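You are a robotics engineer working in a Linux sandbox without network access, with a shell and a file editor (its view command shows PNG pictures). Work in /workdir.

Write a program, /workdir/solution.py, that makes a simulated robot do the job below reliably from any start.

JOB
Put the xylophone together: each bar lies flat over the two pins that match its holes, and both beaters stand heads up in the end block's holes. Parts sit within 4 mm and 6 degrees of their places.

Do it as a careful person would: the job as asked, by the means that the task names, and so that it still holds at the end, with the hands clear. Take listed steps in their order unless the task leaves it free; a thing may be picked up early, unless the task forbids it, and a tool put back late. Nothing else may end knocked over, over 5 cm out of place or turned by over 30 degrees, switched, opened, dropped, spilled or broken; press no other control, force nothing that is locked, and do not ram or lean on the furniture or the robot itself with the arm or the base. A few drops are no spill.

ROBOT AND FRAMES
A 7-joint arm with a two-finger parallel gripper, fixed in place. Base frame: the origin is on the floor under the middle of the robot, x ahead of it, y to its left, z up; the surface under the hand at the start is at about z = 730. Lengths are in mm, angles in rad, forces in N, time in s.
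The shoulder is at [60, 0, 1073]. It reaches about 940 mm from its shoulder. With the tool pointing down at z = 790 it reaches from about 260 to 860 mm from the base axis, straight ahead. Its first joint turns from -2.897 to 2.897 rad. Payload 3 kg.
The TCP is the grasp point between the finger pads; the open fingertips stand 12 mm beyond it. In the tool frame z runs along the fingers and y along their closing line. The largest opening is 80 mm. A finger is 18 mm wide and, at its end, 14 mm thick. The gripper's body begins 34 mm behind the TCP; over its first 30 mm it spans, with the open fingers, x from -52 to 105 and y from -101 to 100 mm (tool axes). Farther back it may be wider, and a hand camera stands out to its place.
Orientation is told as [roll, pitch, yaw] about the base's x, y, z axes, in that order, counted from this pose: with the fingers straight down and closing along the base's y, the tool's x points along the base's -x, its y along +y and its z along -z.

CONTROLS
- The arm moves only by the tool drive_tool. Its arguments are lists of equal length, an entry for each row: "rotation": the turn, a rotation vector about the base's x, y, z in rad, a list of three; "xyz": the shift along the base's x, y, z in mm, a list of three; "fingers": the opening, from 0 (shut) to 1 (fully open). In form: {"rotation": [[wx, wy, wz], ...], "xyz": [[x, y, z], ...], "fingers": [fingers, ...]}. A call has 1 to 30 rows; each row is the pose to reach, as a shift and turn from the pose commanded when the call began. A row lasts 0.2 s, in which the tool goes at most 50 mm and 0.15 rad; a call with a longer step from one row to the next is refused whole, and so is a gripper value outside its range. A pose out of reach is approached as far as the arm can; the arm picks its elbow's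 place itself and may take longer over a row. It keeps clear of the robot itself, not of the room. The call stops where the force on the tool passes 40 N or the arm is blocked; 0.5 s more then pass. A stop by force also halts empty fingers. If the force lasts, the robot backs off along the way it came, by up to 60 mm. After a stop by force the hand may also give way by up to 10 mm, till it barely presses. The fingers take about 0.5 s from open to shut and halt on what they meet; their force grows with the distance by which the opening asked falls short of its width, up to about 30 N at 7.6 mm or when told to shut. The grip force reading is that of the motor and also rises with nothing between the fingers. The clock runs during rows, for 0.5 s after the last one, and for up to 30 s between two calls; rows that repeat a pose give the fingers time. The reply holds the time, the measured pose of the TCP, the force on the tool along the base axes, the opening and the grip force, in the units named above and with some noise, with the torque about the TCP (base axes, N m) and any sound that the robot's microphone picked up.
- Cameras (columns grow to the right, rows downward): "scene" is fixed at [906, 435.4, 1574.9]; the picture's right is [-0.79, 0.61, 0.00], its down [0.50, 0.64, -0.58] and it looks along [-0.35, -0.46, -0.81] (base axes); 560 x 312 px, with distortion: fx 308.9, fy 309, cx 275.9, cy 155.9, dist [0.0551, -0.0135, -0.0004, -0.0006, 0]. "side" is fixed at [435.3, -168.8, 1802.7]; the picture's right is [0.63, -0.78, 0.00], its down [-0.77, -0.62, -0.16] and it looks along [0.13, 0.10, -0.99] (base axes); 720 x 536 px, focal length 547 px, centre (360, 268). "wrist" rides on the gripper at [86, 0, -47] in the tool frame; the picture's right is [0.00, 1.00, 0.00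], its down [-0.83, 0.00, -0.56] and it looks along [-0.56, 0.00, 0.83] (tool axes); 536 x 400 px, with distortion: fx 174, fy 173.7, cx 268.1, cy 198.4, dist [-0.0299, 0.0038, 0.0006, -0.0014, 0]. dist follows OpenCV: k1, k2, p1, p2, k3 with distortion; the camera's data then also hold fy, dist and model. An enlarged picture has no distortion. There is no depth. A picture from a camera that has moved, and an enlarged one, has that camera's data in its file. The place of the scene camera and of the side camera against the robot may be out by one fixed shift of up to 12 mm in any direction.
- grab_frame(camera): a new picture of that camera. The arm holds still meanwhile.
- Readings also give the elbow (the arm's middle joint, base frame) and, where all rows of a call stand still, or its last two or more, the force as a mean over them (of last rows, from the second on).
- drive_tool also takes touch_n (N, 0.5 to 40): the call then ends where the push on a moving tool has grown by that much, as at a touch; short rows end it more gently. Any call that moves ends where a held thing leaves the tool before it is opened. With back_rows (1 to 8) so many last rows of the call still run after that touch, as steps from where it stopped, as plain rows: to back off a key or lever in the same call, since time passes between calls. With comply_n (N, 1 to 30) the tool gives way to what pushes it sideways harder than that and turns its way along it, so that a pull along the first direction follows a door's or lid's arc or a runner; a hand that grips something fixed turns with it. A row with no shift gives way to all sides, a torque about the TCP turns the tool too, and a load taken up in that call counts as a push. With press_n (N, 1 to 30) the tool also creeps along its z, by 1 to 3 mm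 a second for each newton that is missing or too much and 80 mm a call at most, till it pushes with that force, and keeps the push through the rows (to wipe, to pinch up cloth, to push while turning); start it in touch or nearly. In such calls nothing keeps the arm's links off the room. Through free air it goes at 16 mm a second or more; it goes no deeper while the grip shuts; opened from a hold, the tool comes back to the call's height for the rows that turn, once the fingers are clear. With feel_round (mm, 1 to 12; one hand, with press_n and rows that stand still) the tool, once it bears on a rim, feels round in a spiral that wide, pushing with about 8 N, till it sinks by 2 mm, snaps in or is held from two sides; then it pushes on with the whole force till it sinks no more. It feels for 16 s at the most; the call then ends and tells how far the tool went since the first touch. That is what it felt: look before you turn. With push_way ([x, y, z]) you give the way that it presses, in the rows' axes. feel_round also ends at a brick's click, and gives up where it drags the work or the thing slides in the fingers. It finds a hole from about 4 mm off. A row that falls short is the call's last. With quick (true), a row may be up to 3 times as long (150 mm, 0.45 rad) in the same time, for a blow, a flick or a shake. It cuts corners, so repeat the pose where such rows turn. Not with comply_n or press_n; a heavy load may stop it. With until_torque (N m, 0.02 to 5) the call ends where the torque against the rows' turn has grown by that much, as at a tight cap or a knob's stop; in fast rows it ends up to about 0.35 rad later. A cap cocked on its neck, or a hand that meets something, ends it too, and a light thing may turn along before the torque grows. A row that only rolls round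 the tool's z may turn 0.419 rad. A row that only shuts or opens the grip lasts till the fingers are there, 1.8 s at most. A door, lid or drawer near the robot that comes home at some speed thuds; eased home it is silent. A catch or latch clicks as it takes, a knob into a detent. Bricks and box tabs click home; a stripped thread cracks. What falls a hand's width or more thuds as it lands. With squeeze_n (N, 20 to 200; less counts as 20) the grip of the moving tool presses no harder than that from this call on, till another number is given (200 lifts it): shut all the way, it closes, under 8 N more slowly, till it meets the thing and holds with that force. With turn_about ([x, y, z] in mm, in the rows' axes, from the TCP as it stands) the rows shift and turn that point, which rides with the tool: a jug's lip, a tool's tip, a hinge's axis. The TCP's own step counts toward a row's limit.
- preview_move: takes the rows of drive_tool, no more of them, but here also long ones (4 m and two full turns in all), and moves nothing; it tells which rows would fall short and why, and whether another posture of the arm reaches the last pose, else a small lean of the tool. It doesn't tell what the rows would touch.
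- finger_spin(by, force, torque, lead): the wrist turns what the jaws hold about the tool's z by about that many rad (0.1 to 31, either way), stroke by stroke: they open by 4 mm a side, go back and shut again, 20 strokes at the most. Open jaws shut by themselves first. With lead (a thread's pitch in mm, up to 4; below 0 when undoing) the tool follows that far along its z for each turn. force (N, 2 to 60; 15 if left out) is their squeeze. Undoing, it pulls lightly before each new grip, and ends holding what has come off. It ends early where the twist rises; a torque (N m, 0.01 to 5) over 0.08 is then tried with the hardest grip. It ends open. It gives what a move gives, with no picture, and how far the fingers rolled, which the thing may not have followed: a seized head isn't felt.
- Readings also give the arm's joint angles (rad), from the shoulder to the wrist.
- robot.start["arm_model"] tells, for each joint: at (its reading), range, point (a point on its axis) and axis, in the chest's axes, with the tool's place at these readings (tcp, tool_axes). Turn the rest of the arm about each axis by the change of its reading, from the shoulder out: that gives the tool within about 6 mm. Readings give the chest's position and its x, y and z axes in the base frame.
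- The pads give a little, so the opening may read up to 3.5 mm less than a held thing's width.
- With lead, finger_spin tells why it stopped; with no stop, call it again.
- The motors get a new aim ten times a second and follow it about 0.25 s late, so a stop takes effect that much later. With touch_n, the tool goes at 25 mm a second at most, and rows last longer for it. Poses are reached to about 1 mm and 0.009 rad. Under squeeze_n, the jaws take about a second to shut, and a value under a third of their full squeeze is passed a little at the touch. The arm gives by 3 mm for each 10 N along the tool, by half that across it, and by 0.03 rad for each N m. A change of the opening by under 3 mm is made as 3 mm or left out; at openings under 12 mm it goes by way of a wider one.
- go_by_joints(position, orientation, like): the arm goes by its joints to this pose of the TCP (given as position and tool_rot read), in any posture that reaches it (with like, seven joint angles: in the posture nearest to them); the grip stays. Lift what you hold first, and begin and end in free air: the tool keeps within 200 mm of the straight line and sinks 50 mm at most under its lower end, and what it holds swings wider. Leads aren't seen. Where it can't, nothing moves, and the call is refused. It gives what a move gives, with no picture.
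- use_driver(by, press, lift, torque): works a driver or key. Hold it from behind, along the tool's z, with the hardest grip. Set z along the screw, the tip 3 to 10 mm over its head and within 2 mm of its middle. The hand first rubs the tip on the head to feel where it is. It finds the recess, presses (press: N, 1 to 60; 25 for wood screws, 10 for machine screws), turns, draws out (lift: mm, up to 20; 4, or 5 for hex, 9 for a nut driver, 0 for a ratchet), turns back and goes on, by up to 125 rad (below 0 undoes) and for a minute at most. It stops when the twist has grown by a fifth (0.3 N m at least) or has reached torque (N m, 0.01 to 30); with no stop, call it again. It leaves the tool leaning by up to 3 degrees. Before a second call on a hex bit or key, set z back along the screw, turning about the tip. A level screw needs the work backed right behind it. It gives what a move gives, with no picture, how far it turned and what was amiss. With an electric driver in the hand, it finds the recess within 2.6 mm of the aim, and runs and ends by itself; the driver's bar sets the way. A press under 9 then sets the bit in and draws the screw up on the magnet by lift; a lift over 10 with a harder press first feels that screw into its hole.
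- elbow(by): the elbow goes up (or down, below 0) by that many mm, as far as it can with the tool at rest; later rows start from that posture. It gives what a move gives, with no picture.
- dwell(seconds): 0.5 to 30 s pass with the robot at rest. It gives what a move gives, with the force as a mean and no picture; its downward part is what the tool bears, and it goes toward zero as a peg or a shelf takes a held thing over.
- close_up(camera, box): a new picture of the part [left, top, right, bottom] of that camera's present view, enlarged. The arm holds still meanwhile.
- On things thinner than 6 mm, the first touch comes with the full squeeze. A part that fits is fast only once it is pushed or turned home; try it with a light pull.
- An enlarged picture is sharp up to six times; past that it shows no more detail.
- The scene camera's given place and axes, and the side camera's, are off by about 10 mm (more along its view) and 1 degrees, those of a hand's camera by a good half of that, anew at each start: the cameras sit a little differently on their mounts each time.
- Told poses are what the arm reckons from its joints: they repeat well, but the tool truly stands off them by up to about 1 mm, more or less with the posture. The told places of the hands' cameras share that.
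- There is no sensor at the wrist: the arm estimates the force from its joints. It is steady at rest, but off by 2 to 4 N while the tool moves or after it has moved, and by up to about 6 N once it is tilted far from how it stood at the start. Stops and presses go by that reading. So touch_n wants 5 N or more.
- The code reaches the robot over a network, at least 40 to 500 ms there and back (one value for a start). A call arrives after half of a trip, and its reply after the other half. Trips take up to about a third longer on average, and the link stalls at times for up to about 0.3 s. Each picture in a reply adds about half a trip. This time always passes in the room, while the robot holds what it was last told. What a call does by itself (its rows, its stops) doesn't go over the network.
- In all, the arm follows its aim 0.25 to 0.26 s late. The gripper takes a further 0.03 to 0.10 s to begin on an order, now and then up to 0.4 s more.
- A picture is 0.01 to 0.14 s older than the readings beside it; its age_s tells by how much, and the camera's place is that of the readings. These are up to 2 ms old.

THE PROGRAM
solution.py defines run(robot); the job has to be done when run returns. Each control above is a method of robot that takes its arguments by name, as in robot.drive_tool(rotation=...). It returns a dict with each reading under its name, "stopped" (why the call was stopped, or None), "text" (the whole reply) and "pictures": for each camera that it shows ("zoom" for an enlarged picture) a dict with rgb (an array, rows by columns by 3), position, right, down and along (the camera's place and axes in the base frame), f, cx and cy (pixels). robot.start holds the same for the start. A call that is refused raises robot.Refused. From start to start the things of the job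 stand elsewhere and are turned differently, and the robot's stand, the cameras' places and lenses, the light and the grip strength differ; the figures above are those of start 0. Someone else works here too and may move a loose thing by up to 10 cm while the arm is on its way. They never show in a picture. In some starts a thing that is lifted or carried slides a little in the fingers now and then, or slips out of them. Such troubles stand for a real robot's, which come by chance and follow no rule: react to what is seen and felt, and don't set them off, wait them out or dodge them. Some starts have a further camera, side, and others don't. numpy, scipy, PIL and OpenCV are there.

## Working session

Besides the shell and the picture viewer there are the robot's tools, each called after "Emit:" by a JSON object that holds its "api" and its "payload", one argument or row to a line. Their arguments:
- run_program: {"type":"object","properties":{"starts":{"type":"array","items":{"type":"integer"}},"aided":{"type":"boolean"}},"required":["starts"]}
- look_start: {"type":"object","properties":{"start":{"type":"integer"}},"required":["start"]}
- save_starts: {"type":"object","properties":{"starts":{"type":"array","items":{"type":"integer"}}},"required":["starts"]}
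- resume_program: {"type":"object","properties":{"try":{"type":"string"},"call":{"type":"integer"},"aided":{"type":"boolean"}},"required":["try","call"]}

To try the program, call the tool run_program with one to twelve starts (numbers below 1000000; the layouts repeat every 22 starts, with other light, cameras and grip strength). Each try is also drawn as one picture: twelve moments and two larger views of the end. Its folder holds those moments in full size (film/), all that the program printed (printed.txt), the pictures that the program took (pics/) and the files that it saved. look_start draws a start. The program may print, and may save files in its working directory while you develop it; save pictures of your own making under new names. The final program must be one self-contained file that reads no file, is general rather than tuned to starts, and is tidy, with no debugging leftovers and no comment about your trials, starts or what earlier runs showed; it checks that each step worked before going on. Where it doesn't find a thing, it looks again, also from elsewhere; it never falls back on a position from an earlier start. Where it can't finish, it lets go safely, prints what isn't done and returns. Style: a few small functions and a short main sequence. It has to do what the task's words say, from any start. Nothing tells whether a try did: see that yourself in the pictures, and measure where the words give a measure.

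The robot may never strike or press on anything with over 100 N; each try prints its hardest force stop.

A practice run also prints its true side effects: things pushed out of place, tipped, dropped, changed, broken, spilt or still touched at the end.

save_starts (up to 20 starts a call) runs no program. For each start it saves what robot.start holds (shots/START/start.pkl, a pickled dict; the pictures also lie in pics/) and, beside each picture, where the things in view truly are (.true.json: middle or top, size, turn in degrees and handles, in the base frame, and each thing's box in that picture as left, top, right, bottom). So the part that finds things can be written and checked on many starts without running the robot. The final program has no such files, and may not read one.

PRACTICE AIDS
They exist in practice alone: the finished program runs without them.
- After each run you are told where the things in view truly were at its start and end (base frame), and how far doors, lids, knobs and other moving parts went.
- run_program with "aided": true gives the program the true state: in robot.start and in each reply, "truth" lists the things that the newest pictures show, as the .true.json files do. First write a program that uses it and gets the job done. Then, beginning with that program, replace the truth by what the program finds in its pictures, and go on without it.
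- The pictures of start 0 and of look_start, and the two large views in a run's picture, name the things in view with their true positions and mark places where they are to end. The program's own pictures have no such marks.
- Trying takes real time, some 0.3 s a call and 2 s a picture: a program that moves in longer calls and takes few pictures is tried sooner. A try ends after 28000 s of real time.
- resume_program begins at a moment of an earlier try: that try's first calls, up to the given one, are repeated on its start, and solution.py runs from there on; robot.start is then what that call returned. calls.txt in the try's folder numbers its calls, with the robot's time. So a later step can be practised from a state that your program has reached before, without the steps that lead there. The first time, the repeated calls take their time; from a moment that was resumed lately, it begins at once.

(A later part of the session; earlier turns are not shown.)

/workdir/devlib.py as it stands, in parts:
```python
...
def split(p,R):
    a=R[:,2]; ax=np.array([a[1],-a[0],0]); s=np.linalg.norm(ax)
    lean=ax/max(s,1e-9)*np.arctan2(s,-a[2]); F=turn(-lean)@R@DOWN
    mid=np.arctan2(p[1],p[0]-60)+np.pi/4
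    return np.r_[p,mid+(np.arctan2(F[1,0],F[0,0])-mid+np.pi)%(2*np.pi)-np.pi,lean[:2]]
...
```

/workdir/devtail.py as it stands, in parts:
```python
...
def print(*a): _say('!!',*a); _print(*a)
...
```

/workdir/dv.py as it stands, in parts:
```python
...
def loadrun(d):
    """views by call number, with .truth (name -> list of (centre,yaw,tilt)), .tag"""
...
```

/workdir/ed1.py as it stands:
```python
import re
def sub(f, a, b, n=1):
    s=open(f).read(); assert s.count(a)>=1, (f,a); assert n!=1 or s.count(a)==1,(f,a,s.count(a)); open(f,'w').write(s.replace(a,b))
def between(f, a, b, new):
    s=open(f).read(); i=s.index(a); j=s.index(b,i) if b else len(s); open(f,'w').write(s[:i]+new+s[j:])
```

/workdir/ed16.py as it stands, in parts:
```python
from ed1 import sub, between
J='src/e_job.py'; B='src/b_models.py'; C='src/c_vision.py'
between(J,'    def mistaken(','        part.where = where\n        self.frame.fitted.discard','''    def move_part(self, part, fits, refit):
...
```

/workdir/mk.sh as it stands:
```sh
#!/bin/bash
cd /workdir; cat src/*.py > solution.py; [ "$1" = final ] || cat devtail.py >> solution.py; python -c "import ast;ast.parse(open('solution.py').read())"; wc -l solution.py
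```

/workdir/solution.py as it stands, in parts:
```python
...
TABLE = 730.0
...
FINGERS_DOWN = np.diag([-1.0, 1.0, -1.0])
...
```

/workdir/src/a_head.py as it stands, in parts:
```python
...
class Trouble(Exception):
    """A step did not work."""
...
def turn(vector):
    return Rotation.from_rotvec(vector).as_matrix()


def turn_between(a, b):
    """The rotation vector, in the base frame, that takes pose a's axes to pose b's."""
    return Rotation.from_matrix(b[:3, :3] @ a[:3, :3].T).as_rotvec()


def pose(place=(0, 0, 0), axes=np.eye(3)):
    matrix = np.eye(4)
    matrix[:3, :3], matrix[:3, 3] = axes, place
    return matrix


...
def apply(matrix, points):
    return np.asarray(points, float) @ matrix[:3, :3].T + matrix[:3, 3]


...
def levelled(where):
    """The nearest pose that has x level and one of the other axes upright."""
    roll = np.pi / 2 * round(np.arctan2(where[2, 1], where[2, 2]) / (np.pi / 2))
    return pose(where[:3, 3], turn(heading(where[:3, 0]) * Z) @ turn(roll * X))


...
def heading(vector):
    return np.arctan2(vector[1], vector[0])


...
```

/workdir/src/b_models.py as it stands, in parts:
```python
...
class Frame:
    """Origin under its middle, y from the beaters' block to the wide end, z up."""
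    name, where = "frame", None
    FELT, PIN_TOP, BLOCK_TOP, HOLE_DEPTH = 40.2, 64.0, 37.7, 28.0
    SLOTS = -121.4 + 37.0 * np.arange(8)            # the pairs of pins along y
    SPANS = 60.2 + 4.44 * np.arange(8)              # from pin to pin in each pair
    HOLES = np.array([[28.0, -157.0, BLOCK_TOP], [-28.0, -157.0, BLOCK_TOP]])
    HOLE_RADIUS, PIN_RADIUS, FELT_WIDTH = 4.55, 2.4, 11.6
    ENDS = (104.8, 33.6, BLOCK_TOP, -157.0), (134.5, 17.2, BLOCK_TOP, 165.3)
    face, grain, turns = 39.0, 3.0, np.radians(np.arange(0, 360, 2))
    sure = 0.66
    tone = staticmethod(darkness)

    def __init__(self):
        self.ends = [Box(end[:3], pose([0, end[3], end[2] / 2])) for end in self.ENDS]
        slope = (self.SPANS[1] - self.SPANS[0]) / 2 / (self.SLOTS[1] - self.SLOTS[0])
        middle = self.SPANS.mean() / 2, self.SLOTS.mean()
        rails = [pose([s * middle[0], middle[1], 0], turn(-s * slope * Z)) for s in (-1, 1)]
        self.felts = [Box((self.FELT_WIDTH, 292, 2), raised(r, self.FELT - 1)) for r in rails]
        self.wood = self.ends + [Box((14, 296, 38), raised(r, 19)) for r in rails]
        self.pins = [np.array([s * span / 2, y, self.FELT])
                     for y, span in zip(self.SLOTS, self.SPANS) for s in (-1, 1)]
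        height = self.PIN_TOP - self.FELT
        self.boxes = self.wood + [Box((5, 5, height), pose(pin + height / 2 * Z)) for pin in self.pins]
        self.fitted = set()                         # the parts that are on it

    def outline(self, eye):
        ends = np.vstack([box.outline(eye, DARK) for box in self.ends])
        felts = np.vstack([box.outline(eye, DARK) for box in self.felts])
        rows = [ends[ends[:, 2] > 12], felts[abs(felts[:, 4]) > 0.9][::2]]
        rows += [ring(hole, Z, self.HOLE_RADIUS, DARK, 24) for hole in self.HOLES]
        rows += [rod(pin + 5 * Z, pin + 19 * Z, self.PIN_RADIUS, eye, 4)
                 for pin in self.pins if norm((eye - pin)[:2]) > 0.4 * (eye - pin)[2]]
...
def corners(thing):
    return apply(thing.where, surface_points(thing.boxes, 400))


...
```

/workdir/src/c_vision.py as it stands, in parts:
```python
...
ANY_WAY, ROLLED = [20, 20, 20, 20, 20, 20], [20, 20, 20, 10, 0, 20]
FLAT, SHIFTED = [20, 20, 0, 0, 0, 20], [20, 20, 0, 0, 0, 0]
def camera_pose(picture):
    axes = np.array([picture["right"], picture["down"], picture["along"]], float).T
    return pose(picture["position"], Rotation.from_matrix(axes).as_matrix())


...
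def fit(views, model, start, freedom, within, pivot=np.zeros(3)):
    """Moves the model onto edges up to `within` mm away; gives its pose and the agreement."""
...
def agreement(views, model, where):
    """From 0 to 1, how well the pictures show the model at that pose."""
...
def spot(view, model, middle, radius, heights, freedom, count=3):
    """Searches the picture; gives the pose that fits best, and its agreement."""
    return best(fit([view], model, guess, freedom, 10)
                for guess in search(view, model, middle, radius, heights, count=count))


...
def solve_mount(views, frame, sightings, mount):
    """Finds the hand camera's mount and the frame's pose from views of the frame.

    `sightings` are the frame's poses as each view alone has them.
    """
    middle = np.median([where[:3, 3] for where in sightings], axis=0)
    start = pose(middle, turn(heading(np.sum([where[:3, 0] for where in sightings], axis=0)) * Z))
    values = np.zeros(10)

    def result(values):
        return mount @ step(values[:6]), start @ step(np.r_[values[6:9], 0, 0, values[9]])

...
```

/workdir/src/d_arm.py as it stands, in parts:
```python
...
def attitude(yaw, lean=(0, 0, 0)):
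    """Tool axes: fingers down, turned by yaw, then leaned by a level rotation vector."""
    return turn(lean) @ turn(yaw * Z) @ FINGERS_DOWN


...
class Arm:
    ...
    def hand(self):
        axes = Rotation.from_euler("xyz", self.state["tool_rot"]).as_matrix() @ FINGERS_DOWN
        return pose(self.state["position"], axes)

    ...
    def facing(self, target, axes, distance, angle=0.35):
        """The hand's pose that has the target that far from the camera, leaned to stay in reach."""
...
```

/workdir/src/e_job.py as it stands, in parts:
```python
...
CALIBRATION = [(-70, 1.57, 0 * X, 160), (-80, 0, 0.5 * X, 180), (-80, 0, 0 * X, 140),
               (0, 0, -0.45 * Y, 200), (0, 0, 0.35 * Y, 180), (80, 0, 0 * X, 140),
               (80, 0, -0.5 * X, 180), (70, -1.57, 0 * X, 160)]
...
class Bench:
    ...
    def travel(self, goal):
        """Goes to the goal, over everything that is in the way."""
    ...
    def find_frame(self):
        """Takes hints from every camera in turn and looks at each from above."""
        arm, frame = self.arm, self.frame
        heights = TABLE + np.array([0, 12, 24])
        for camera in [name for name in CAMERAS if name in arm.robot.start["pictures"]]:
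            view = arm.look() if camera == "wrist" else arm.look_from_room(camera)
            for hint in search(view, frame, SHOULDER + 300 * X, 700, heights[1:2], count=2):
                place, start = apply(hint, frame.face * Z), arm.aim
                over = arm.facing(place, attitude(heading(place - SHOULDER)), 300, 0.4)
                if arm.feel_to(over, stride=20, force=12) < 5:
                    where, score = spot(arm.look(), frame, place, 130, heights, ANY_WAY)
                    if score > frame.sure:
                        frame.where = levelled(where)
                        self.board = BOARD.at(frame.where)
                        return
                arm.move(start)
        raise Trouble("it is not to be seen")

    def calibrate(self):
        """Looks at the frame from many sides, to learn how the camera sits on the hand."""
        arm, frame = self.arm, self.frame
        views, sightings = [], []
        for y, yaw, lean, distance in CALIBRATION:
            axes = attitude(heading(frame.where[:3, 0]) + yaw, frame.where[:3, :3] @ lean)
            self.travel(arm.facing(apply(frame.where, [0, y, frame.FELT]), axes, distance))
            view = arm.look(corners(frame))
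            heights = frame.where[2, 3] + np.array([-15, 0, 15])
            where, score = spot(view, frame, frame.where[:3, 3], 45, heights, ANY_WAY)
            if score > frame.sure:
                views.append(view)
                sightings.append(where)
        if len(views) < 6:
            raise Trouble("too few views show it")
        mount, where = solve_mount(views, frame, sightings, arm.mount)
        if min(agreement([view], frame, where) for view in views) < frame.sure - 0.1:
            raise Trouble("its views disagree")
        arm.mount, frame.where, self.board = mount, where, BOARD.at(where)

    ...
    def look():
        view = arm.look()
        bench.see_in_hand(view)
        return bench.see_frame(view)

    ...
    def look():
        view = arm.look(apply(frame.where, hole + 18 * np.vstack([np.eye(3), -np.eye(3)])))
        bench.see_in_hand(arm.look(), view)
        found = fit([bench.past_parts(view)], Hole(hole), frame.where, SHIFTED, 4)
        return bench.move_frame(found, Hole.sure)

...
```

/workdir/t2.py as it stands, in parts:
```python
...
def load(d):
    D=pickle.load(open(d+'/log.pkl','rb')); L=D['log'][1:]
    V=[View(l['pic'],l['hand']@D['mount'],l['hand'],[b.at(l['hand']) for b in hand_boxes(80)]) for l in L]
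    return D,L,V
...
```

```bash
cd /workdir && cat dv.py && cat t36.py && cat t37.py && ls runs | tail -30 && python t36.py '03[0-2]*' 2>&1 | tail -30
```

```text
import sys,glob,json,pickle,time,numpy as np,cv2
exec(''.join(open(f).read() for f in sorted(glob.glob('/workdir/src/*.py'))))
np.set_printoptions(precision=2,suppress=True,linewidth=200)
def undist(p):
    p=dict(p)
    if 'dist' in p:
        K=np.array([[p['f'],0,p['cx']],[0,p['fy'],p['cy']],[0,0,1]]); K2=K.copy(); K2[1,1]=p['f']
        p['rgb']=cv2.undistort(p['rgb'],K,np.array(p['dist']),None,K2)
    return p
def desc(T): return np.r_[T[:3,3],np.degrees(heading(T[:3,0])),np.degrees(np.arcsin(np.clip(T[2,0],-1,1))),np.degrees(np.arcsin(np.clip(T[2,1],-1,1)))]
def draw(view,model,T,k=2,im=None):
    if im is None: im=cv2.resize(np.clip(view.rgb,0,255).astype(np.uint8),None,fx=k,fy=k,interpolation=cv2.INTER_CUBIC)
    rows,pl,ok=match(view,model,T,1.5)
    if len(rows):
        e=abs(misfit(rows,pl,inv(view.camera)@T))
        for uv,g in zip(view.pixels(apply(T,rows[:,:3])),ok&(e<.7)): cv2.circle(im,tuple(int(round((x+.5)*k-.5)) for x in uv),1,(0,255,0) if g else (255,0,255),-1)
    return im
def sheet(ims,cols,name='m.png'):
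    h=max(i.shape[0] for i in ims); w=max(i.shape[1] for i in ims)
    M=np.zeros((h*((len(ims)+cols-1)//cols),w*cols,3),np.uint8)
    for i,im in enumerate(ims): M[i//cols*h:i//cols*h+im.shape[0],i%cols*w:i%cols*w+im.shape[1]]=im
    cv2.imwrite(name,M[...,::-1])
FRAME=Frame(); BARL=[Bar(*b) for b in BARS]
import re
def loadrun(d):
    """views by call number, with .truth (name -> list of (centre,yaw,tilt)), .tag"""
    start,log=pickle.load(open(d+'/log.pkl','rb')); tr=open(d+'/trace.txt').read()
    mm=re.findall(r'MOUNT (\[.*?\]) (\[.*?\])',tr)
    H0=pose(start['position'],Rotation.from_euler('xyz',start['tool_rot']).as_matrix()@FINGERS_DOWN)
    m=pose(eval(mm[-1][0]),turn(eval(mm[-1][1]))) if mm else np.eye(4)
    ff=re.findall(r'FRAME (\S+) (\S+) (\S+) (\S+)',tr); F=None
    if ff: f=list(map(float,ff[-1])); F=pose(f[:3],turn(np.radians(f[3])*Z))
    tags=dict((int(a),b) for a,b in re.findall(r'^(\d+) look (\S+)',tr,re.M)); st=start; V={}
    class L(dict):
        def __missing__(s,n):
            st,r,k=V[n]; p=dict(r['pictures']['zoom']); p['rgb']=cv2.imdecode(p['rgb'],1)
            H=pose(st['position'],Rotation.from_euler('xyz',st['tool_rot']).as_matrix()@FINGERS_DOWN)
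            v=View(p,H@m,H,[b.at(H) for b in hand_boxes(st['gripper_width'])]) if k['camera']=='wrist' else View(p,camera_pose(p))
            v.truth=r.get('truth'); v.tag=tags.get(n); v.raw=p['rgb']; s[n]=v; return v
    for i,(n,k,r) in enumerate(log,1):
        if n=='close_up': V[i]=(st,r,k)
        elif 'position' in r: st=r
    return L(),tags,m,F
def trues(v,part):
    out=[]
    for t in v.truth or []:
        if t['name']==(part.name.replace(' bar',' xylophone bar') if isinstance(part,Bar) else 'xylophone beater'):
            out.append(pose(np.array(t['centre'])+[0,0,.3],turn(np.radians(t['yaw']+(0 if isinstance(part,Bar) else 90))*Z)))
    return out
import glob,re,collections,numpy as np,sys
D=collections.defaultdict(list)
for d in sorted(sum((glob.glob('runs/'+p) for p in sys.argv[1:]),[])):
    tag=''; last={}
    for l in open(d+'/trace.txt'):
        m=re.match(r'(\d+) look (\S+)',l)
        if m: tag='<'.join(m[2].split('<')[:2]); k=m[1]
        m=re.match(r' +(see_frame|spot|look|see_in_hand|see_in_seat|CONF|ROUND) (frame|hole|beater|\w+ bar) (?:True |False )?(\d\.\d+)',l)
        if m:
            key=(m[1],m[2].split()[-1],tag if m[2]=='frame' or m[1]=='CONF' else ''); last[key,k]=max(last.get((key,k),0),float(m[3]))
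    for (key,k),s in last.items(): D[key].append((s,d[5:]+':'+k))
for key,v in sorted(D.items()):
    v.sort(); print(' '.join(key)[:52].ljust(52),len(v),'med',v[len(v)//2][0],'p10',v[len(v)//10][0],'|',' '.join(f'{s}@{w.replace("_start","/")}' for s,w in v[:4]))
from dv import *
ims=[]
for d,k,fitted in(('026_start37',5,0),('026_start37',8,0),('026_start37',204,1),('032_start50',8,0)):
    V,tags,m,F=loadrun('runs/'+d); fr=Frame()
    if fitted: fr.fitted=set(BARL)
    W,s=fit([V[k]],fr,F,ANY_WAY if not fitted else FLAT,2.5); print(d,k,tags[k],round(s,2),desc(inv(F)@W)); ims.append(draw(V[k],fr,W,1.4))
sheet(ims,2)
021_start4
021_start6
022_start10
022_start11
022_start12
022_start6
023_start14
023_start16
023_start21
023_start7
024_start16
025_start14
025_start16
026_start119
026_start37
026_start39
026_start40
026_start41
026_start42
026_start50
026_start73
027_start1
027_start21
027_start4
027_start6
028_start21
029_start6
032_start1007
032_start2034
032_start50
CONF bar confirm<                                    24 med 0.98 p10 0.79 | 0.41@032/1007:27 0.72@032/2034:32 0.79@032/50:31 0.88@032/1007:25
CONF bar confirm<hover_over                          24 med 0.97 p10 0.91 | 0@032/1007:302 0.84@032/1007:72 0.91@032/2034:39 0.92@032/50:38
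CONF beater confirm<                                 8 med 0.75 p10 0.26 | 0.26@032/1007:37 0.4@032/1007:30 0.41@032/1007:29 0.75@032/2034:36
CONF beater confirm<hover_over                       6 med 0.92 p10 0.85 | 0.85@032/50:162 0.88@032/2034:180 0.89@032/1007:687 0.92@032/1007:724
ROUND bar                                            65 med 0.92 p10 0.73 | 0.66@032/1007:764 0.69@032/1007:531 0.7@032/1007:189 0.71@032/1007:162
ROUND beater                                         1 med 0.86 p10 0.86 | 0.86@032/1007:46
look hole                                            12 med 1.0 p10 1.0 | 1.0@032/1007:696 1.0@032/1007:699 1.0@032/1007:734 1.0@032/1007:737
see_frame frame check<fit_part                       4 med 0.88 p10 0.88 | 0.88@032/1007:1413 0.88@032/1007:1730 0.88@032/50:227 0.89@032/1007:1083
see_frame frame find_frame_again<inspect             5 med 0.86 p10 0.78 | 0.78@032/50:222 0.85@032/2034:203 0.86@032/1007:1423 0.89@032/1007:1108
see_frame frame line_up<seat_bar                     38 med 0.88 p10 0.82 | 0.75@032/2034:123 0.78@032/50:103 0.82@032/50:116 0.82@032/50:57
see_in_hand bar                                      50 med 0.87 p10 0.58 | 0.41@032/1007:608 0.51@032/1007:408 0.54@032/1007:432 0.55@032/1007:539
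see_in_hand beater                                   16 med 0.89 p10 0.76 | 0.71@032/1007:713 0.76@032/1007:1097 0.76@032/2034:170 0.82@032/1007:734
see_in_seat bar                                      60 med 0.93 p10 0.69 | 0@032/1007:1081 0@032/1007:1411 0@032/1007:1728 0.46@032/1007:1416
see_in_seat beater                                   24 med 0.96 p10 0.79 | 0.71@032/1007:1737 0.75@032/2034:212 0.79@032/1007:1420 0.83@032/1007:1090
spot frame calibrate<get_bearings                    24 med 0.86 p10 0.73 | 0.62@032/50:8 0.63@032/2034:9 0.73@032/1007:8 0.73@032/50:5
spot frame find_frame<get_bearings                   3 med 0.8 p10 0.74 | 0.74@032/2034:4 0.8@032/50:3 0.87@032/1007:3
```

```bash
cd /workdir && python t36.py '026*' '025*' '027*' 2>&1 | grep -E "frame|hole"; cat > t38.py <<'E'
# wrong-frame scores: how high can a wrong pose of the frame score with bars on?
from dv import *
import itertools
rng=np.random.default_rng(0)
for d in ('026_start37','026_start39','026_start41','026_start119','032_start50'):
    V,tags,m,F=loadrun('runs/'+d)
    ks=[k for k,t in tags.items() if t.startswith('find_frame_again')][:1]
    ks+= [k for k,t in tags.items() if t.startswith('look<line_up<seat_bar')][::4]
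    for k in ks:
        fr=Frame(); v=V[k]
        if tags[k].startswith('find_frame_again'): fr.fitted=set(BARL)
        else: continue
        good=fit([v],fr,F,FLAT,4)[1]; bad=[]
        for i in range(40):
            a=rng.uniform(0,6.28); r=rng.uniform(6,60)
            S=F@pose([r*np.cos(a),r*np.sin(a),0],turn(rng.normal()*0.05*Z))
            W,s=fit([v],fr,S,FLAT,4); e=np.abs(apply(inv(F)@W,[[0,150,0],[0,-150,0]])-[[0,150,0],[0,-150,0]]).max()
            if e>1.5: bad.append((round(s,2),round(e,1)))
        print(d,k,round(good,2),sorted(bad)[::-1][:4])
E
python t38.py
```

```text
look hole                                            58 med 1.0 p10 1.0 | 0.57@026/50:202 0.88@027/21:635 0.9@027/21:704 0.92@027/21:701
see_frame frame check<fit_part                       35 med 0.86 p10 0.64 | 0.5@027/4:438 0.51@027/4:441 0.61@027/4:444 0.64@026/119:231
see_frame frame find_frame_again<inspect             19 med 0.85 p10 0.7 | 0.64@026/37:204 0.7@026/37:206 0.7@026/37:234 0.71@026/119:190
see_frame frame find_frame_again<line_up             1 med 0.21 p10 0.21 | 0.21@026/50:205
see_frame frame line_up<seat_bar                     113 med 0.88 p10 0.82 | 0.77@026/37:71 0.79@026/39:128 0.8@026/50:78 0.81@026/119:71
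spot frame calibrate<get_bearings                    112 med 0.87 p10 0.77 | 0.58@026/37:5 0.59@026/37:8 0.64@025/16:9 0.65@027/21:5
spot frame find_frame<get_bearings                   14 med 0.9 p10 0.8 | 0.78@026/37:3 0.8@026/50:3 0.81@026/119:4 0.88@025/16:4
spot frame find_frame_again<inspect                  1 med 0.64 p10 0.64 | 0.64@026/37:204
spot frame find_frame_again<line_up                  1 med 0.94 p10 0.94 | 0.94@026/50:205
026_start37 204 0.63 [(0.35, np.float64(57.4)), (0.32, np.float64(22.4)), (0.31, np.float64(57.7)), (0.31, np.float64(40.5))]
026_start39 240 0.79 [(0.43, np.float64(16.4)), (0.3, np.float64(35.4)), (0.3, np.float64(32.3)), (0.29, np.float64(55.2))]
026_start41 190 0.87 [(0.44, np.float64(16.6)), (0.39, np.float64(20.2)), (0.37, np.float64(33.9)), (0.34, np.float64(61.8))]
026_start119 190 0.77 [(0.33, np.float64(58.5)), (0.33, np.float64(6.0)), (0.3, np.float64(40.1)), (0.28, np.float64(40.2))]
032_start50 222 0.84 [(0.4, np.float64(57.1)), (0.38, np.float64(16.9)), (0.37, np.float64(16.9)), (0.36, np.float64(57.8))]
```

```bash
cd /workdir && cat > t38.py <<'E'
from dv import *
rng=np.random.default_rng(0)
for d in ('026_start37','026_start39','026_start41','026_start119','032_start50'):
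    V,tags,m,F=loadrun('runs/'+d)
    ks=[k for k,t in tags.items() if t.startswith('find_frame<')][-1:]+[k for k,t in tags.items() if t.startswith('calibrate')][::3]
    kk=[k for k,t in tags.items() if t.startswith('look<line_up<seat_bar') or t.startswith('line_up<seat_bar')]
    for k in ks+kk[:1]+kk[4:5]:
        fr=Frame(); v=V[k]
        good=fit([v],fr,F,FLAT,4)[1]; bad=[]
        starts=[F@pose([0,y,0]) for y in(-37,37,-74,74)]+[F@pose([0,0,0],turn(np.pi*Z))]
        for i in range(25):
            a=rng.uniform(0,6.28); r=rng.uniform(3,30)
            starts.append(F@pose([r*np.cos(a)*rng.uniform(0,1),r*np.sin(a),0],turn(rng.normal()*0.01*Z)))
        for S in starts:
            W,s=fit([v],fr,S,FLAT,4); e=np.abs(apply(inv(F)@W,[[0,150,0],[0,-150,0]])-[[0,150,0],[0,-150,0]]).max()
            if e>1.5: bad.append((round(s,2),float(round(e,1))))
        print(d,k,tags[k][:18],round(good,2),sorted(bad)[::-1][:4])
E
python t38.py
```

```text
026_start37 3 find_frame<get_bea 0.74 [(0.45, 36.0), (0.37, 37.0), (0.37, 20.2), (0.37, 20.2)]
026_start37 5 calibrate<get_bear 0.67 [(0.55, 1.9), (0.41, 18.5), (0.41, 18.5), (0.41, 18.5)]
026_start37 12 calibrate<get_bear 0.88 [(0.55, 5.2), (0.55, 5.2), (0.55, 5.2), (0.55, 5.2)]
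026_start37 18 calibrate<get_bear 0.73 [(0.46, 36.3), (0.44, 21.9), (0.4, 18.2), (0.39, 18.3)]
026_start37 45 line_up<seat_bar<f 0.75 [(0.43, 5.4), (0.42, 5.5), (0.41, 6.2), (0.39, 70.7)]
026_start37 97 line_up<seat_bar<f 0.52 [(0.25, 300.0), (0.2, 12.7), (0.2, 12.7), (0.2, 7.0)]
026_start39 3 find_frame<get_bea 0.93 [(0.49, 33.9), (0.44, 16.1), (0.43, 13.4), (0.43, 13.3)]
026_start39 5 calibrate<get_bear 0.8 [(0.41, 18.0), (0.41, 17.8), (0.39, 17.9), (0.37, 33.5)]
026_start39 12 calibrate<get_bear 0.93 [(0.55, 5.0), (0.49, 37.1), (0.42, 37.0), (0.39, 32.2)]
026_start39 18 calibrate<get_bear 0.8 [(0.48, 36.8), (0.44, 6.5), (0.41, 16.1), (0.41, 16.1)]
026_start39 44 line_up<seat_bar<f 0.77 [(0.45, 7.5), (0.41, 7.8), (0.4, 12.3), (0.39, 12.3)]
026_start39 115 line_up<seat_bar<f 0.51 [(0.27, 11.1), (0.26, 37.9), (0.25, 300.3), (0.2, 12.6)]
026_start41 3 find_frame<get_bea 0.89 [(0.46, 33.8), (0.46, 16.8), (0.44, 19.4), (0.44, 19.4)]
026_start41 5 calibrate<get_bear 0.75 [(0.4, 19.2), (0.39, 19.3), (0.36, 19.1), (0.35, 19.2)]
026_start41 12 calibrate<get_bear 0.93 [(0.54, 5.4), (0.52, 4.9), (0.52, 4.9), (0.49, 37.2)]
026_start41 18 calibrate<get_bear 0.79 [(0.56, 3.1), (0.54, 3.5), (0.51, 5.2), (0.49, 6.8)]
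026_start41 45 line_up<seat_bar<f 0.81 [(0.46, 4.6), (0.43, 6.6), (0.35, 67.9), (0.35, 13.1)]
026_start41 97 line_up<seat_bar<f 0.51 [(0.24, 300.1), (0.22, 5.9), (0.21, 13.0), (0.2, 13.1)]
026_start119 4 find_frame<get_bea 0.87 [(0.46, 34.2), (0.44, 19.6), (0.44, 7.6), (0.4, 27.7)]
026_start119 6 calibrate<get_bear 0.77 [(0.4, 12.8), (0.4, 12.8), (0.37, 20.8), (0.35, 28.4)]
026_start119 13 calibrate<get_bear 0.9 [(0.56, 4.8), (0.51, 5.0), (0.51, 5.0), (0.49, 37.1)]
026_start119 19 calibrate<get_bear 0.79 [(0.49, 36.9), (0.49, 36.9), (0.45, 4.0), (0.42, 6.4)]
026_start119 45 line_up<seat_bar<f 0.82 [(0.48, 4.4), (0.46, 5.7), (0.42, 37.3), (0.4, 12.2)]
026_start119 97 line_up<seat_bar<f 0.54 [(0.29, 78.4), (0.27, 300.4), (0.27, 6.6), (0.27, 5.4)]
032_start50 3 find_frame<get_bea 0.83 [(0.45, 34.3), (0.45, 34.3), (0.42, 7.9), (0.41, 19.6)]
032_start50 5 calibrate<get_bear 0.72 [(0.39, 18.5), (0.37, 18.5), (0.37, 18.5), (0.37, 18.5)]
032_start50 12 calibrate<get_bear 0.93 [(0.56, 4.9), (0.56, 4.9), (0.56, 4.9), (0.56, 4.9)]
032_start50 18 calibrate<get_bear 0.78 [(0.54, 3.1), (0.51, 6.7), (0.51, 6.6), (0.47, 16.2)]
032_start50 44 line_up<seat_bar<f 0.78 [(0.41, 9.4), (0.41, 8.7), (0.38, 12.3), (0.38, 12.3)]
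032_start50 116 line_up<seat_bar<f 0.48 [(0.25, 300.2), (0.24, 7.0), (0.24, 7.0), (0.23, 77.2)]
```

```bash
cd /workdir && cp -r src bak/src_032 && cat > e1.py <<'E'
from ed1 import *
f='src/e_job.py'
between(f,'''        arm, frame = self.arm, self.frame
        views, sightings = [], []''','''        arm.mount, frame.where, self.board = mount''','''        arm, frame, seen = self.arm, self.frame, []
        for y, yaw, lean, distance in CALIBRATION:
            axes = attitude(heading(frame.where[:3, 0]) + yaw, frame.where[:3, :3] @ lean)
            self.travel(arm.facing(apply(frame.where, [0, y, frame.FELT]), axes, distance))
            view = arm.look(corners(frame))
            heights = frame.where[2, 3] + np.array([-15, 0, 15])
            seen.append((view, *spot(view, frame, frame.where[:3, 3], 45, heights, ANY_WAY)))
        views, sightings, scores = zip(*sorted(seen, key=lambda entry: -entry[2]))
        if scores[5] < frame.sure - 0.1:
            raise Trouble("too few views show it")
        mount, where = solve_mount(views, frame, sightings[:6], arm.mount)
        if sum(agreement([view], frame, where) < frame.sure - 0.1 for view in views) > 1:
            raise Trouble("its views disagree")
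''')
f='src/c_vision.py'
sub(f,'''    `sightings` are the frame's poses as each view alone has them.''','''    It starts from `sightings`: the frame's poses as the first few views have them, each alone.''')
f='src/b_models.py'
sub(f,'''    sure = 0.66
    tone = staticmethod(darkness)
''','''    tone = staticmethod(darkness)
''')
sub(f,'''        self.fitted = set()                         # the parts that are on it

''','''        self.fitted = set()                         # the parts that are on it

    @property
    def sure(self):
        """Less is asked as the bars come to cover its clearest edges."""
        return 0.66 - 0.012 * len(self.fitted)

''')
E
python e1.py && cat > t39.py <<'E'
from dv import *
import os
from multiprocessing import Pool
def one(d):
    V,tags,m,F=loadrun(d); start,_=pickle.load(open(d+'/log.pkl','rb'))
    H0=pose(start['position'],Rotation.from_euler('xyz',start['tool_rot']).as_matrix()@FINGERS_DOWN)
    m0=inv(H0)@camera_pose(start['pictures']['wrist'])
    ks=[k for k,t in tags.items() if t.startswith('calibrate')][:8]; fr=Frame(); seen=[]
    k0=[k for k,t in tags.items() if t.startswith('find_frame<')][-1]
    v=V[k0]; v.camera=v.hand@m0; W=levelled(spot(v,fr,apply(F,39*Z),130,TABLE+np.array([0,12,24]),ANY_WAY)[0])
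    for k in ks:
        v=V[k]; v.camera=v.hand@m0
        seen.append((v,*spot(v,fr,W[:3,3],45,W[2,3]+np.array([-15,0,15]),ANY_WAY)))
    views,sightings,scores=zip(*sorted(seen,key=lambda e:-e[2]))
    out=d[5:]+' '+str(np.round(scores[4:],2))
    for n in (6,4):
        for v in views: v.camera=v.hand@m0
        mm,w=solve_mount(views,fr,sightings[:n],m0)
        out+=f' |{n} dm {(mm-m)[:3,3]} da {np.degrees(norm(turn_between(mm,m))):.2f} dF {norm((w-F)[:3,3]):.2f} {np.sort([agreement([v],fr,w) for v in views])[:2]}'
    return out
if __name__=='__main__':
    cv2.setNumThreads(1)
    for o in Pool(os.cpu_count()).map(one,sorted(glob.glob('runs/026*')+glob.glob('runs/027*')+glob.glob('runs/032*')+glob.glob('runs/025*'))): print(o)
E
nproc; time python t39.py
```

```text
2
025_start14 [0.89 0.85 0.83 0.81] |6 dm [-0.  0. -0.] da 0.00 dF 0.05 [0.77 0.81] |4 dm [ -0.93 -46.81  -0.63] da 0.22 dF 46.44 [0.03 0.03]
025_start16 [0.83 0.8  0.79 0.64] |6 dm [ 0.   -0.28 -0.16] da 0.09 dF 0.19 [0.76 0.77] |4 dm [ -0.23 -21.01  -0.05] da 0.24 dF 21.19 [0.03 0.12]
026_start119 [0.81 0.79 0.78 0.76] |6 dm [ 0.    0.01 -0.  ] da 0.00 dF 0.04 [0.76 0.76] |4 dm [  0.49 -42.57  -0.36] da 0.16 dF 42.27 [0.01 0.03]
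026_start37 [0.81 0.77 0.59 0.57] |6 dm [-0.34 -0.01 -0.16] da 0.12 dF 0.37 [0.65 0.69] |4 dm [-0.23  0.24 -0.12] da 0.14 dF 0.53 [0.63 0.7 ]
026_start39 [0.86 0.8  0.8  0.79] |6 dm [-0. -0.  0.] da 0.00 dF 0.04 [0.8 0.8] |4 dm [ -0.57 -20.13   0.03] da 0.20 dF 20.36 [0.1  0.15]
026_start40 [0.86 0.83 0.79 0.77] |6 dm [-0.  0. -0.] da 0.00 dF 0.04 [0.77 0.78] |4 dm [ 0.48 19.03 -0.28] da 0.07 dF 19.17 [0.09 0.12]
026_start41 [0.87 0.79 0.79 0.78] |6 dm [ 0.  0. -0.] da 0.00 dF 0.05 [0.76 0.77] |4 dm [-0.15  4.18 -0.11] da 0.10 dF 4.03 [0.12 0.14]
026_start42 [0.87 0.82 0.81 0.66] |6 dm [0.07 0.07 0.05] da 0.06 dF 0.10 [0.77 0.8 ] |4 dm [ 0.61 16.28  0.04] da 0.25 dF 15.99 [0.12 0.17]
026_start50 [0.8  0.77 0.75 0.72] |6 dm [-0.01  0.01 -0.01] da 0.00 dF 0.05 [0.73 0.73] |4 dm [0.   0.02 0.01] da 0.01 dF 0.06 [0.73 0.73]
026_start73 [0.85 0.79 0.78 0.77] |6 dm [ 0.  0. -0.] da 0.00 dF 0.07 [0.75 0.78] |4 dm [ -0.61 -18.8   -0.01] da 0.17 dF 18.86 [0.16 0.18]
027_start1 [0.88 0.84 0.79 0.79] |6 dm [0. 0. 0.] da 0.00 dF 0.02 [0.78 0.8 ] |4 dm [ 0.26 -0.25  0.05] da 0.02 dF 0.33 [0.72 0.77]
027_start21 [0.85 0.85 0.8  0.65] |6 dm [-0.23  0.12 -0.01] da 0.03 dF 0.23 [0.79 0.8 ] |4 dm [-0.23  0.12 -0.02] da 0.03 dF 0.23 [0.78 0.81]
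027_start4 [0.85 0.82 0.79 0.71] |6 dm [0. 0. 0.] da 0.00 dF 0.04 [0.75 0.8 ] |4 dm [  0.64 -31.92  -0.37] da 0.18 dF 31.75 [0.01 0.05]
027_start6 [0.84 0.81 0.81 0.81] |6 dm [ 0. -0. -0.] da 0.00 dF 0.06 [0.8  0.81] |4 dm [ -0.73 -73.     0.54] da 0.12 dF 72.99 [0.09 0.1 ]
032_start1007 [0.85 0.8  0.79 0.73] |6 dm [-0.  0.  0.] da 0.00 dF 0.04 [0.79 0.8 ] |4 dm [ 0.04 19.05 -0.01] da 0.13 dF 19.28 [0.04 0.16]
032_start2034 [0.77 0.77 0.73 0.63] |6 dm [-0.03 -0.19 -0.17] da 0.07 dF 0.21 [0.74 0.75] |4 dm [ 0.5  17.48 -0.16] da 0.14 dF 17.74 [0.04 0.17]
032_start50 [0.78 0.76 0.73 0.63] |6 dm [ 0.02 -0.17 -0.04] da 0.05 dF 0.05 [0.73 0.74] |4 dm [ 1.36 18.33  0.09] da 0.17 dF 18.21 [0.04 0.18]
real	3m26.947s
user	6m29.212s
sys	0m1.254s
```

```bash
cd /workdir && ./mk.sh final && awk 'length>106 {print FILENAME": "FNR": "length}' src/*.py; python -m pyflakes solution.py 2>&1 | head; python - <<'E'
import ast,re,collections
s=open('/workdir/solution.py').read(); t=ast.parse(s)
names=collections.Counter(re.findall(r'[A-Za-z_]\w*',s))
for n in ast.walk(t):
    if isinstance(n,(ast.FunctionDef,ast.ClassDef)) and names[n.name]<2: print('unused',n.name)
    if isinstance(n,ast.Name) and isinstance(n.ctx,ast.Store) and names[n.id]<2: print('unused var',n.id)
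    if isinstance(n,ast.alias) and names[(n.asname or n.name).split('.')[0]]<2: print('unused import',n.name)
E
./mk.sh
```

```text
1432 solution.py
src/b_models.py: 189: 107
src/e_job.py: 193: 107
python3.13: No module named pyflakes
unused run
1488 solution.py
```

Emit:
{"api": "run_program", "payload": {
  "starts": [1007,3101,3108,3115]
}}

```text
start 1007: the program ran to its end; ended at 579 s after 260 calls; force stops 0; side effects: none; picture: runs/033_start1007/film.png
truly, at the start (base frame, mm): red xylophone bar middle [597.0, 265.0, 755.0], turned -90.0 degrees; orange xylophone bar middle [662.0, -325.0, 755.0], turned -90.0 degrees; yellow xylophone bar middle [727.0, 265.0, 755.0], turned -90.0 degrees; green xylophone bar middle [532.0, -325.0, 755.0], turned -90.0 degrees; teal xylophone bar middle [727.0, -325.0, 755.0], turned -90.0 degrees; blue xylophone bar middle [532.0, 265.0, 755.0], turned -90.0 degrees; purple xylophone bar middle [597.0, -325.0, 755.0], turned -90.0 degrees; pink xylophone bar middle [662.0, 265.0, 755.0], turned -90.0 degrees; xylophone beater middle [793.0, 255.0, 762.0], turned 0.0 degrees; xylophone beater middle [793.0, -315.0, 762.0], turned 180.0 degrees; xylophone frame middle [677.0, -30.0, 774.0], turned -90.0 degrees; plywood board middle [657.0, -30.0, 746.0], turned -90.0 degrees
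truly, at the end (base frame, mm): red xylophone bar middle [677.0, 107.0, 788.0], turned 180.0 degrees; orange xylophone bar middle [677.0, 72.0, 788.0], turned 0.0 degrees; yellow xylophone bar middle [677.0, 33.0, 788.0], turned 180.0 degrees; green xylophone bar middle [677.0, -5.0, 788.0], turned 0.0 degrees; teal xylophone bar middle [677.0, -41.0, 788.0], turned 0.0 degrees; blue xylophone bar middle [677.0, -77.0, 788.0], turned -180.0 degrees; purple xylophone bar middle [677.0, -115.0, 788.0], turned 0.0 degrees; pink xylophone bar middle [677.0, -151.0, 788.0], turned -180.0 degrees; xylophone beater middle [705.0, -187.0, 830.0], turned -118.0 degrees; xylophone beater middle [647.0, -187.0, 830.0], turned 37.0 degrees; xylophone frame middle [677.0, -30.0, 774.0], turned -90.0 degrees; plywood board middle [657.0, -30.0, 746.0], turned -90.0 degrees
truly, parts that move: top right linen drawer slides from 0 (shut) to 304 (open) mm: 0 at the start, 0 to 0 on the way, 0 at the end
teal bar: stopped in row 4: the held thing left the tool; the commanded pose is now the measured one
yellow bar: stopped in row 8: the held thing left the tool; the commanded pose is now the measured one
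red bar: stopped in row 5: the held thing left the tool; the commanded pose is now the measured one
the xylophone is together

start 3101: the program ran to its end; ended at 441 s after 213 calls; force stops 0; side effects: none; picture: runs/033_start3101/film.png
truly, at the start (base frame, mm): red xylophone bar middle [547.0, 115.0, 755.0], turned -90.0 degrees; orange xylophone bar middle [612.0, -475.0, 755.0], turned -90.0 degrees; yellow xylophone bar middle [677.0, 115.0, 755.0], turned -90.0 degrees; green xylophone bar middle [482.0, -475.0, 755.0], turned -90.0 degrees; teal xylophone bar middle [677.0, -475.0, 755.0], turned -90.0 degrees; blue xylophone bar middle [482.0, 115.0, 755.0], turned -90.0 degrees; purple xylophone bar middle [547.0, -475.0, 755.0], turned -90.0 degrees; pink xylophone bar middle [612.0, 115.0, 755.0], turned -90.0 degrees; xylophone beater middle [743.0, 105.0, 762.0], turned 0.0 degrees; xylophone beater middle [743.0, -465.0, 762.0], turned 180.0 degrees; xylophone frame middle [627.0, -180.0, 774.0], turned -90.0 degrees; plywood board middle [607.0, -180.0, 746.0], turned -90.0 degrees
truly, at the end (base frame, mm): red xylophone bar middle [627.0, -43.0, 788.0], turned 180.0 degrees; orange xylophone bar middle [627.0, -81.0, 788.0], turned 0.0 degrees; yellow xylophone bar middle [627.0, -117.0, 788.0], turned 179.0 degrees; green xylophone bar middle [628.0, -155.0, 788.0], turned 0.0 degrees; teal xylophone bar middle [627.0, -190.0, 788.0], turned 0.0 degrees; blue xylophone bar middle [627.0, -226.0, 788.0], turned -180.0 degrees; purple xylophone bar middle [627.0, -265.0, 788.0], turned 0.0 degrees; pink xylophone bar middle [627.0, -302.0, 788.0], turned 180.0 degrees; xylophone beater middle [657.0, -339.0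, 830.0], turned -112.0 degrees; xylophone beater middle [598.0, -337.0, 830.0], turned 22.0 degrees; xylophone frame middle [627.0, -180.0, 774.0], turned -90.0 degrees; plywood board middle [607.0, -180.0, 746.0], turned -90.0 degrees; red t-shirt middle [919.0, -467.0, 761.0], its own corners (two of the hem, then the upper outer ends) [[896.0, -496.0, 731.0], [904.0, -433.0, 731.0], [895.0, -380.0, 731.0], [957.0, -506.0, 731.0]], the middle of its top edge [931.0, -446.0, 788.0], 20% lying open
truly, parts that move: top right linen drawer slides from 0 (shut) to 304 (open) mm: 0 at the start, 0 to 0 on the way, 0 at the end
the xylophone is together

start 3108: the program ran to its end; ended at 466 s after 228 calls; force stops 0; side effects: none; picture: runs/033_start3108/film.png
truly, at the start (base frame, mm): red xylophone bar middle [270.0, 645.0, 755.0], turned -45.0 degrees; orange xylophone bar middle [733.0, 274.0, 755.0], turned -45.0 degrees; yellow xylophone bar middle [362.0, 737.0, 755.0], turned -45.0 degrees; green xylophone bar middle [641.0, 182.0, 755.0], turned -45.0 degrees; teal xylophone bar middle [779.0, 320.0, 755.0], turned -45.0 degrees; blue xylophone bar middle [224.0, 599.0, 755.0], turned -45.0 degrees; purple xylophone bar middle [687.0, 228.0, 755.0], turned -45.0 degrees; pink xylophone bar middle [316.0, 691.0, 755.0], turned -45.0 degrees; xylophone beater middle [416.0, 776.0, 762.0], turned 45.0 degrees; xylophone beater middle [818.0, 373.0, 762.0], turned -135.0 degrees
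truly, at the end (base frame, mm): red xylophone bar middle [439.0, 590.0, 788.0], turned -135.0 degrees; orange xylophone bar middle [464.0, 565.0, 788.0], turned 45.0 degrees; yellow xylophone bar middle [491.0, 537.0, 788.0], turned -135.0 degrees; green xylophone bar middle [515.0, 512.0, 788.0], turned 45.0 degrees; teal xylophone bar middle [543.0, 486.0, 788.0], turned 45.0 degrees; blue xylophone bar middle [569.0, 459.0, 788.0], turned -135.0 degrees; purple xylophone bar middle [595.0, 433.0, 788.0], turned 45.0 degrees; pink xylophone bar middle [621.0, 407.0, 788.0], turned -135.0 degrees; xylophone beater middle [626.0, 362.0, 830.0], turned -45.0 degrees; xylophone beater middle [667.0, 400.0, 830.0], turned 64.0 degrees; xylophone frame middle [535.0, 493.0, 774.0], turned -45.0 degrees; plywood board middle [521.0, 479.0, 746.0], turned -45.0 degrees
truly, parts that move: top right linen drawer slides from 0 (shut) to 304 (open) mm: 0 at the start, 0 to 0 on the way, 0 at the end
the xylophone is together

start 3115: the program ran to its end; ended at 528 s after 225 calls; force stops 0; side effects: none; picture: runs/033_start3115/film.png
truly, at the start (base frame, mm): red xylophone bar middle [597.0, 265.0, 755.0], turned -90.0 degrees; orange xylophone bar middle [662.0, -325.0, 755.0], turned -90.0 degrees; yellow xylophone bar middle [727.0, 265.0, 755.0], turned -90.0 degrees; green xylophone bar middle [532.0, -325.0, 755.0], turned -90.0 degrees; teal xylophone bar middle [727.0, -325.0, 755.0], turned -90.0 degrees; blue xylophone bar middle [532.0, 265.0, 755.0], turned -90.0 degrees; purple xylophone bar middle [597.0, -325.0, 755.0], turned -90.0 degrees; pink xylophone bar middle [662.0, 265.0, 755.0], turned -90.0 degrees;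 xylophone beater middle [793.0, 255.0, 762.0], turned 0.0 degrees; xylophone beater middle [793.0, -315.0, 762.0], turned 180.0 degrees
truly, at the end (base frame, mm): red xylophone bar middle [677.0, 107.0, 788.0], turned -180.0 degrees; orange xylophone bar middle [677.0, 69.0, 788.0], turned 0.0 degrees; yellow xylophone bar middle [677.0, 32.0, 788.0], turned -180.0 degrees; green xylophone bar middle [677.0, -5.0, 788.0], turned 0.0 degrees; teal xylophone bar middle [677.0, -41.0, 788.0], turned 0.0 degrees; blue xylophone bar middle [676.0, -78.0, 788.0], turned -180.0 degrees; purple xylophone bar middle [677.0, -115.0, 788.0], turned 0.0 degrees; pink xylophone bar middle [677.0, -152.0, 788.0], turned -180.0 degrees; xylophone beater middle [704.0, -188.0, 830.0], turned -113.0 degrees; xylophone beater middle [648.0, -187.0, 830.0], turned 34.0 degrees; xylophone frame middle [677.0, -30.0, 774.0], turned -90.0 degrees; plywood board middle [657.0, -30.0, 746.0], turned -90.0 degrees
truly, parts that move: top right linen drawer slides from 0 (shut) to 304 (open) mm: 0 at the start, 0 to 0 on the way, 0 at the end
the xylophone is together
```

View /workdir/runs/033_start1007/film.png

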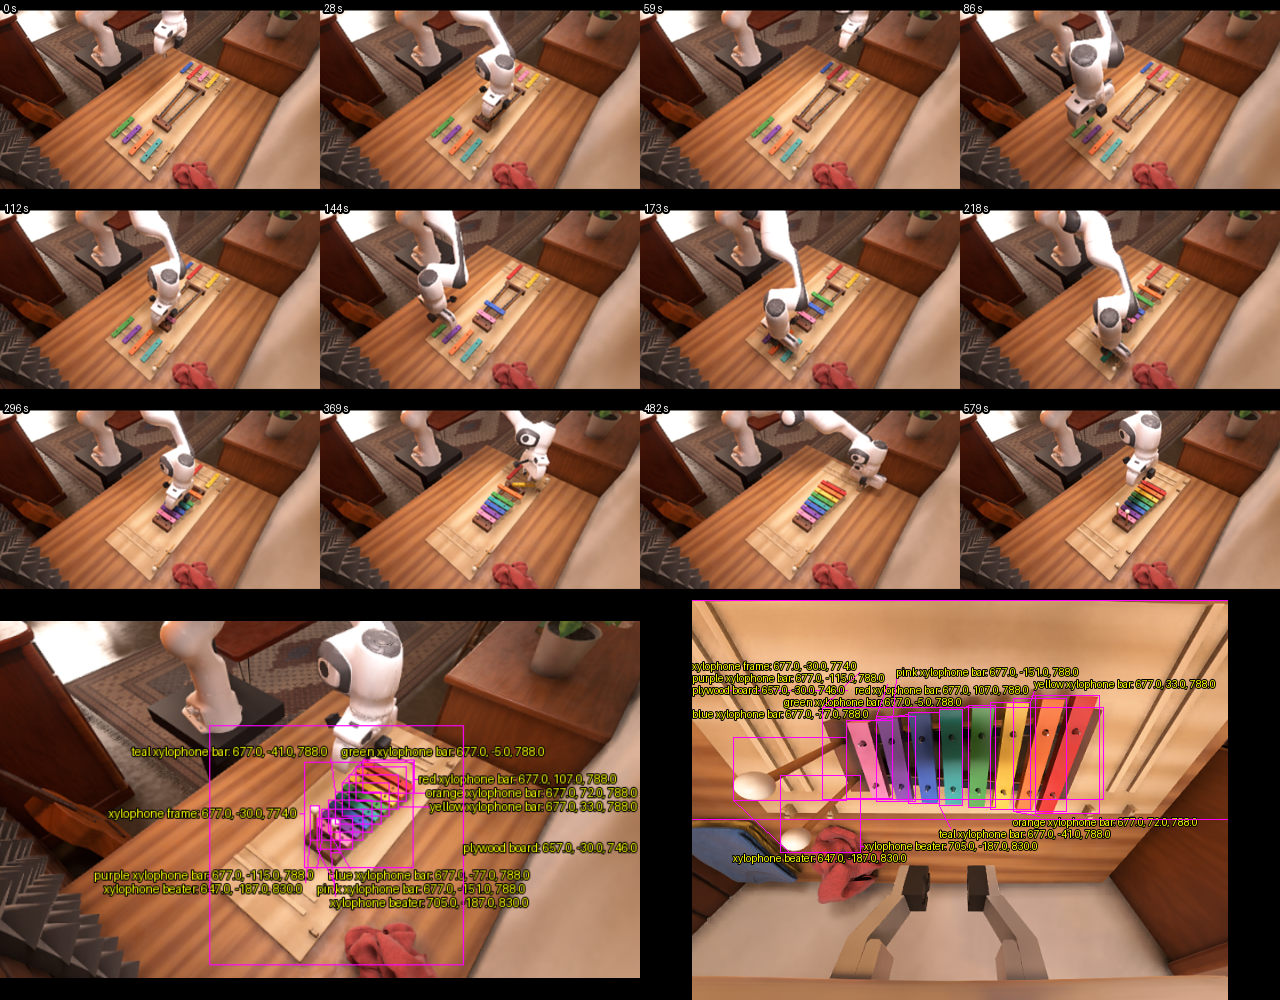

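```bash
cd /workdir && python t36.py '033*' | cut -c1-190; grep -n -A3 -B6 '!! teal' runs/033_start1007/trace.txt | cut -c1-200
```

```text
CONF bar confirm<                                    37 med 0.95 p10 0.48 | 0.37@033/1007:27 0.39@033/1007:28 0.47@033/3101:26 0.48@033/3115:26
CONF bar confirm<hover_over                          32 med 1.0 p10 0.97 | 0.94@033/3101:126 0.96@033/1007:139 0.96@033/1007:81 0.97@033/1007:107
CONF beater confirm<                                 9 med 0.77 p10 0.4 | 0.4@033/3101:30 0.42@033/3101:29 0.76@033/3108:30 0.77@033/1007:37
CONF beater confirm<hover_over                       8 med 0.95 p10 0.88 | 0.88@033/3108:144 0.9@033/3101:176 0.92@033/1007:226 0.94@033/1007:202
ROUND bar                                            3 med 0.98 p10 0.93 | 0.93@033/1007:124 0.98@033/1007:157 1.0@033/1007:188
ROUND beater                                         1 med 0.88 p10 0.88 | 0.88@033/3101:46
look hole                                            16 med 1.0 p10 1.0 | 1.0@033/1007:211 1.0@033/1007:214 1.0@033/1007:236 1.0@033/1007:239
see_frame frame check<fit_part                       1 med 0.87 p10 0.87 | 0.87@033/3101:205
see_frame frame find_frame_again<inspect             5 med 0.88 p10 0.86 | 0.86@033/3108:191 0.86@033/3108:218 0.88@033/1007:250 0.9@033/3101:200
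see_frame frame line_up<seat_bar                     33 med 0.88 p10 0.84 | 0.82@033/3101:80 0.82@033/3108:72 0.83@033/3108:85 0.84@033/1007:195
see_in_hand bar                                      33 med 0.99 p10 0.94 | 0.93@033/1007:132 0.93@033/3108:124 0.94@033/1007:100 0.94@033/1007:164
see_in_hand beater                                   19 med 0.92 p10 0.81 | 0.73@033/3115:180 0.81@033/3108:177 0.82@033/3115:169 0.83@033/3108:180
see_in_seat bar                                      73 med 0.95 p10 0.87 | 0.51@033/1007:252 0.72@033/1007:253 0.77@033/3101:211 0.83@033/3101:210
see_in_seat beater                                   23 med 0.96 p10 0.77 | 0.75@033/3108:188 0.75@033/3108:227 0.77@033/3108:200 0.83@033/1007:260
spot frame calibrate<get_bearings                    32 med 0.88 p10 0.77 | 0.61@033/3115:14 0.64@033/3108:9 0.76@033/3108:6 0.77@033/1007:8
spot frame find_frame<get_bearings                   4 med 0.92 p10 0.8 | 0.8@033/3108:4 0.88@033/1007:3 0.92@033/3115:3 0.93@033/3101:3
164-108 drive_tool move<pick_up<fit_part 3 t 216.0 [727.0, -326.1, 788.2] [0.2, 1.1, 0.0] w 43.0 q [-0.1, 1.1, -0.5, 1.3, 0.6, 0.9, 0.9]  
165-    GRASP 0.0 0.0 9.4 -0.0 0.0 0.0 lean [0.0, 0.0, -1.0] open 43
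166-109 drive_tool feel_to<take_hold<take_hold 7 t 218.0 [726.8, -326.8, 764.6] [0.4, 1.0, 1.0] w 43.0 q [-0.1, 1.1, -0.5, 1.2, 0.6, 0.9, 0.9]  
167-110 drive_tool grip<take_hold<take_hold 3 t 219.3 [726.8, -326.8, 764.6] [0.3, 1.0, 1.0] w 24.0 q [-0.1, 1.1, -0.5, 1.2, 0.6, 0.9, 0.9]  
168-    HOLD 0.0 0.0 9.4 180.0 0.0 0.0
169-111 drive_tool move<pick_up<fit_part 6 t 220.7 [726.9, -325.8, 799.9] [-0.7, -1.0, 0.5] w 0.0 q [-0.1, 1.0, -0.5, 1.3, 0.5, 1.0, 0.9] stopped in row 4: the held thing left the tool; the commanded 
170:!! teal bar: stopped in row 4: the held thing left the tool; the commanded pose is now the measured one
171-112 drive_tool grip<recover<fit_part 3 t 221.8 [727.0, -326.1, 800.0] [-0.6, -0.9, 0.6] w 0.0 q [-0.1, 1.0, -0.5, 1.3, 0.5, 1.0, 0.9]  
172-113 drive_tool grip<recover<fit_part 3 t 223.2 [727.0, -326.1, 800.0] [-0.7, -0.9, 0.6] w 14.0 q [-0.1, 1.0, -0.5, 1.3, 0.5, 1.0, 0.9]  
173-114 drive_tool back_off<recover<fit_part 5 t 224.8 [727.0, -325.6, 849.7] [0.5, 1.4, -0.1] w 14.0 q [-0.1, 1.0, -0.5, 1.3, 0.5, 1.0, 0.9]  
```

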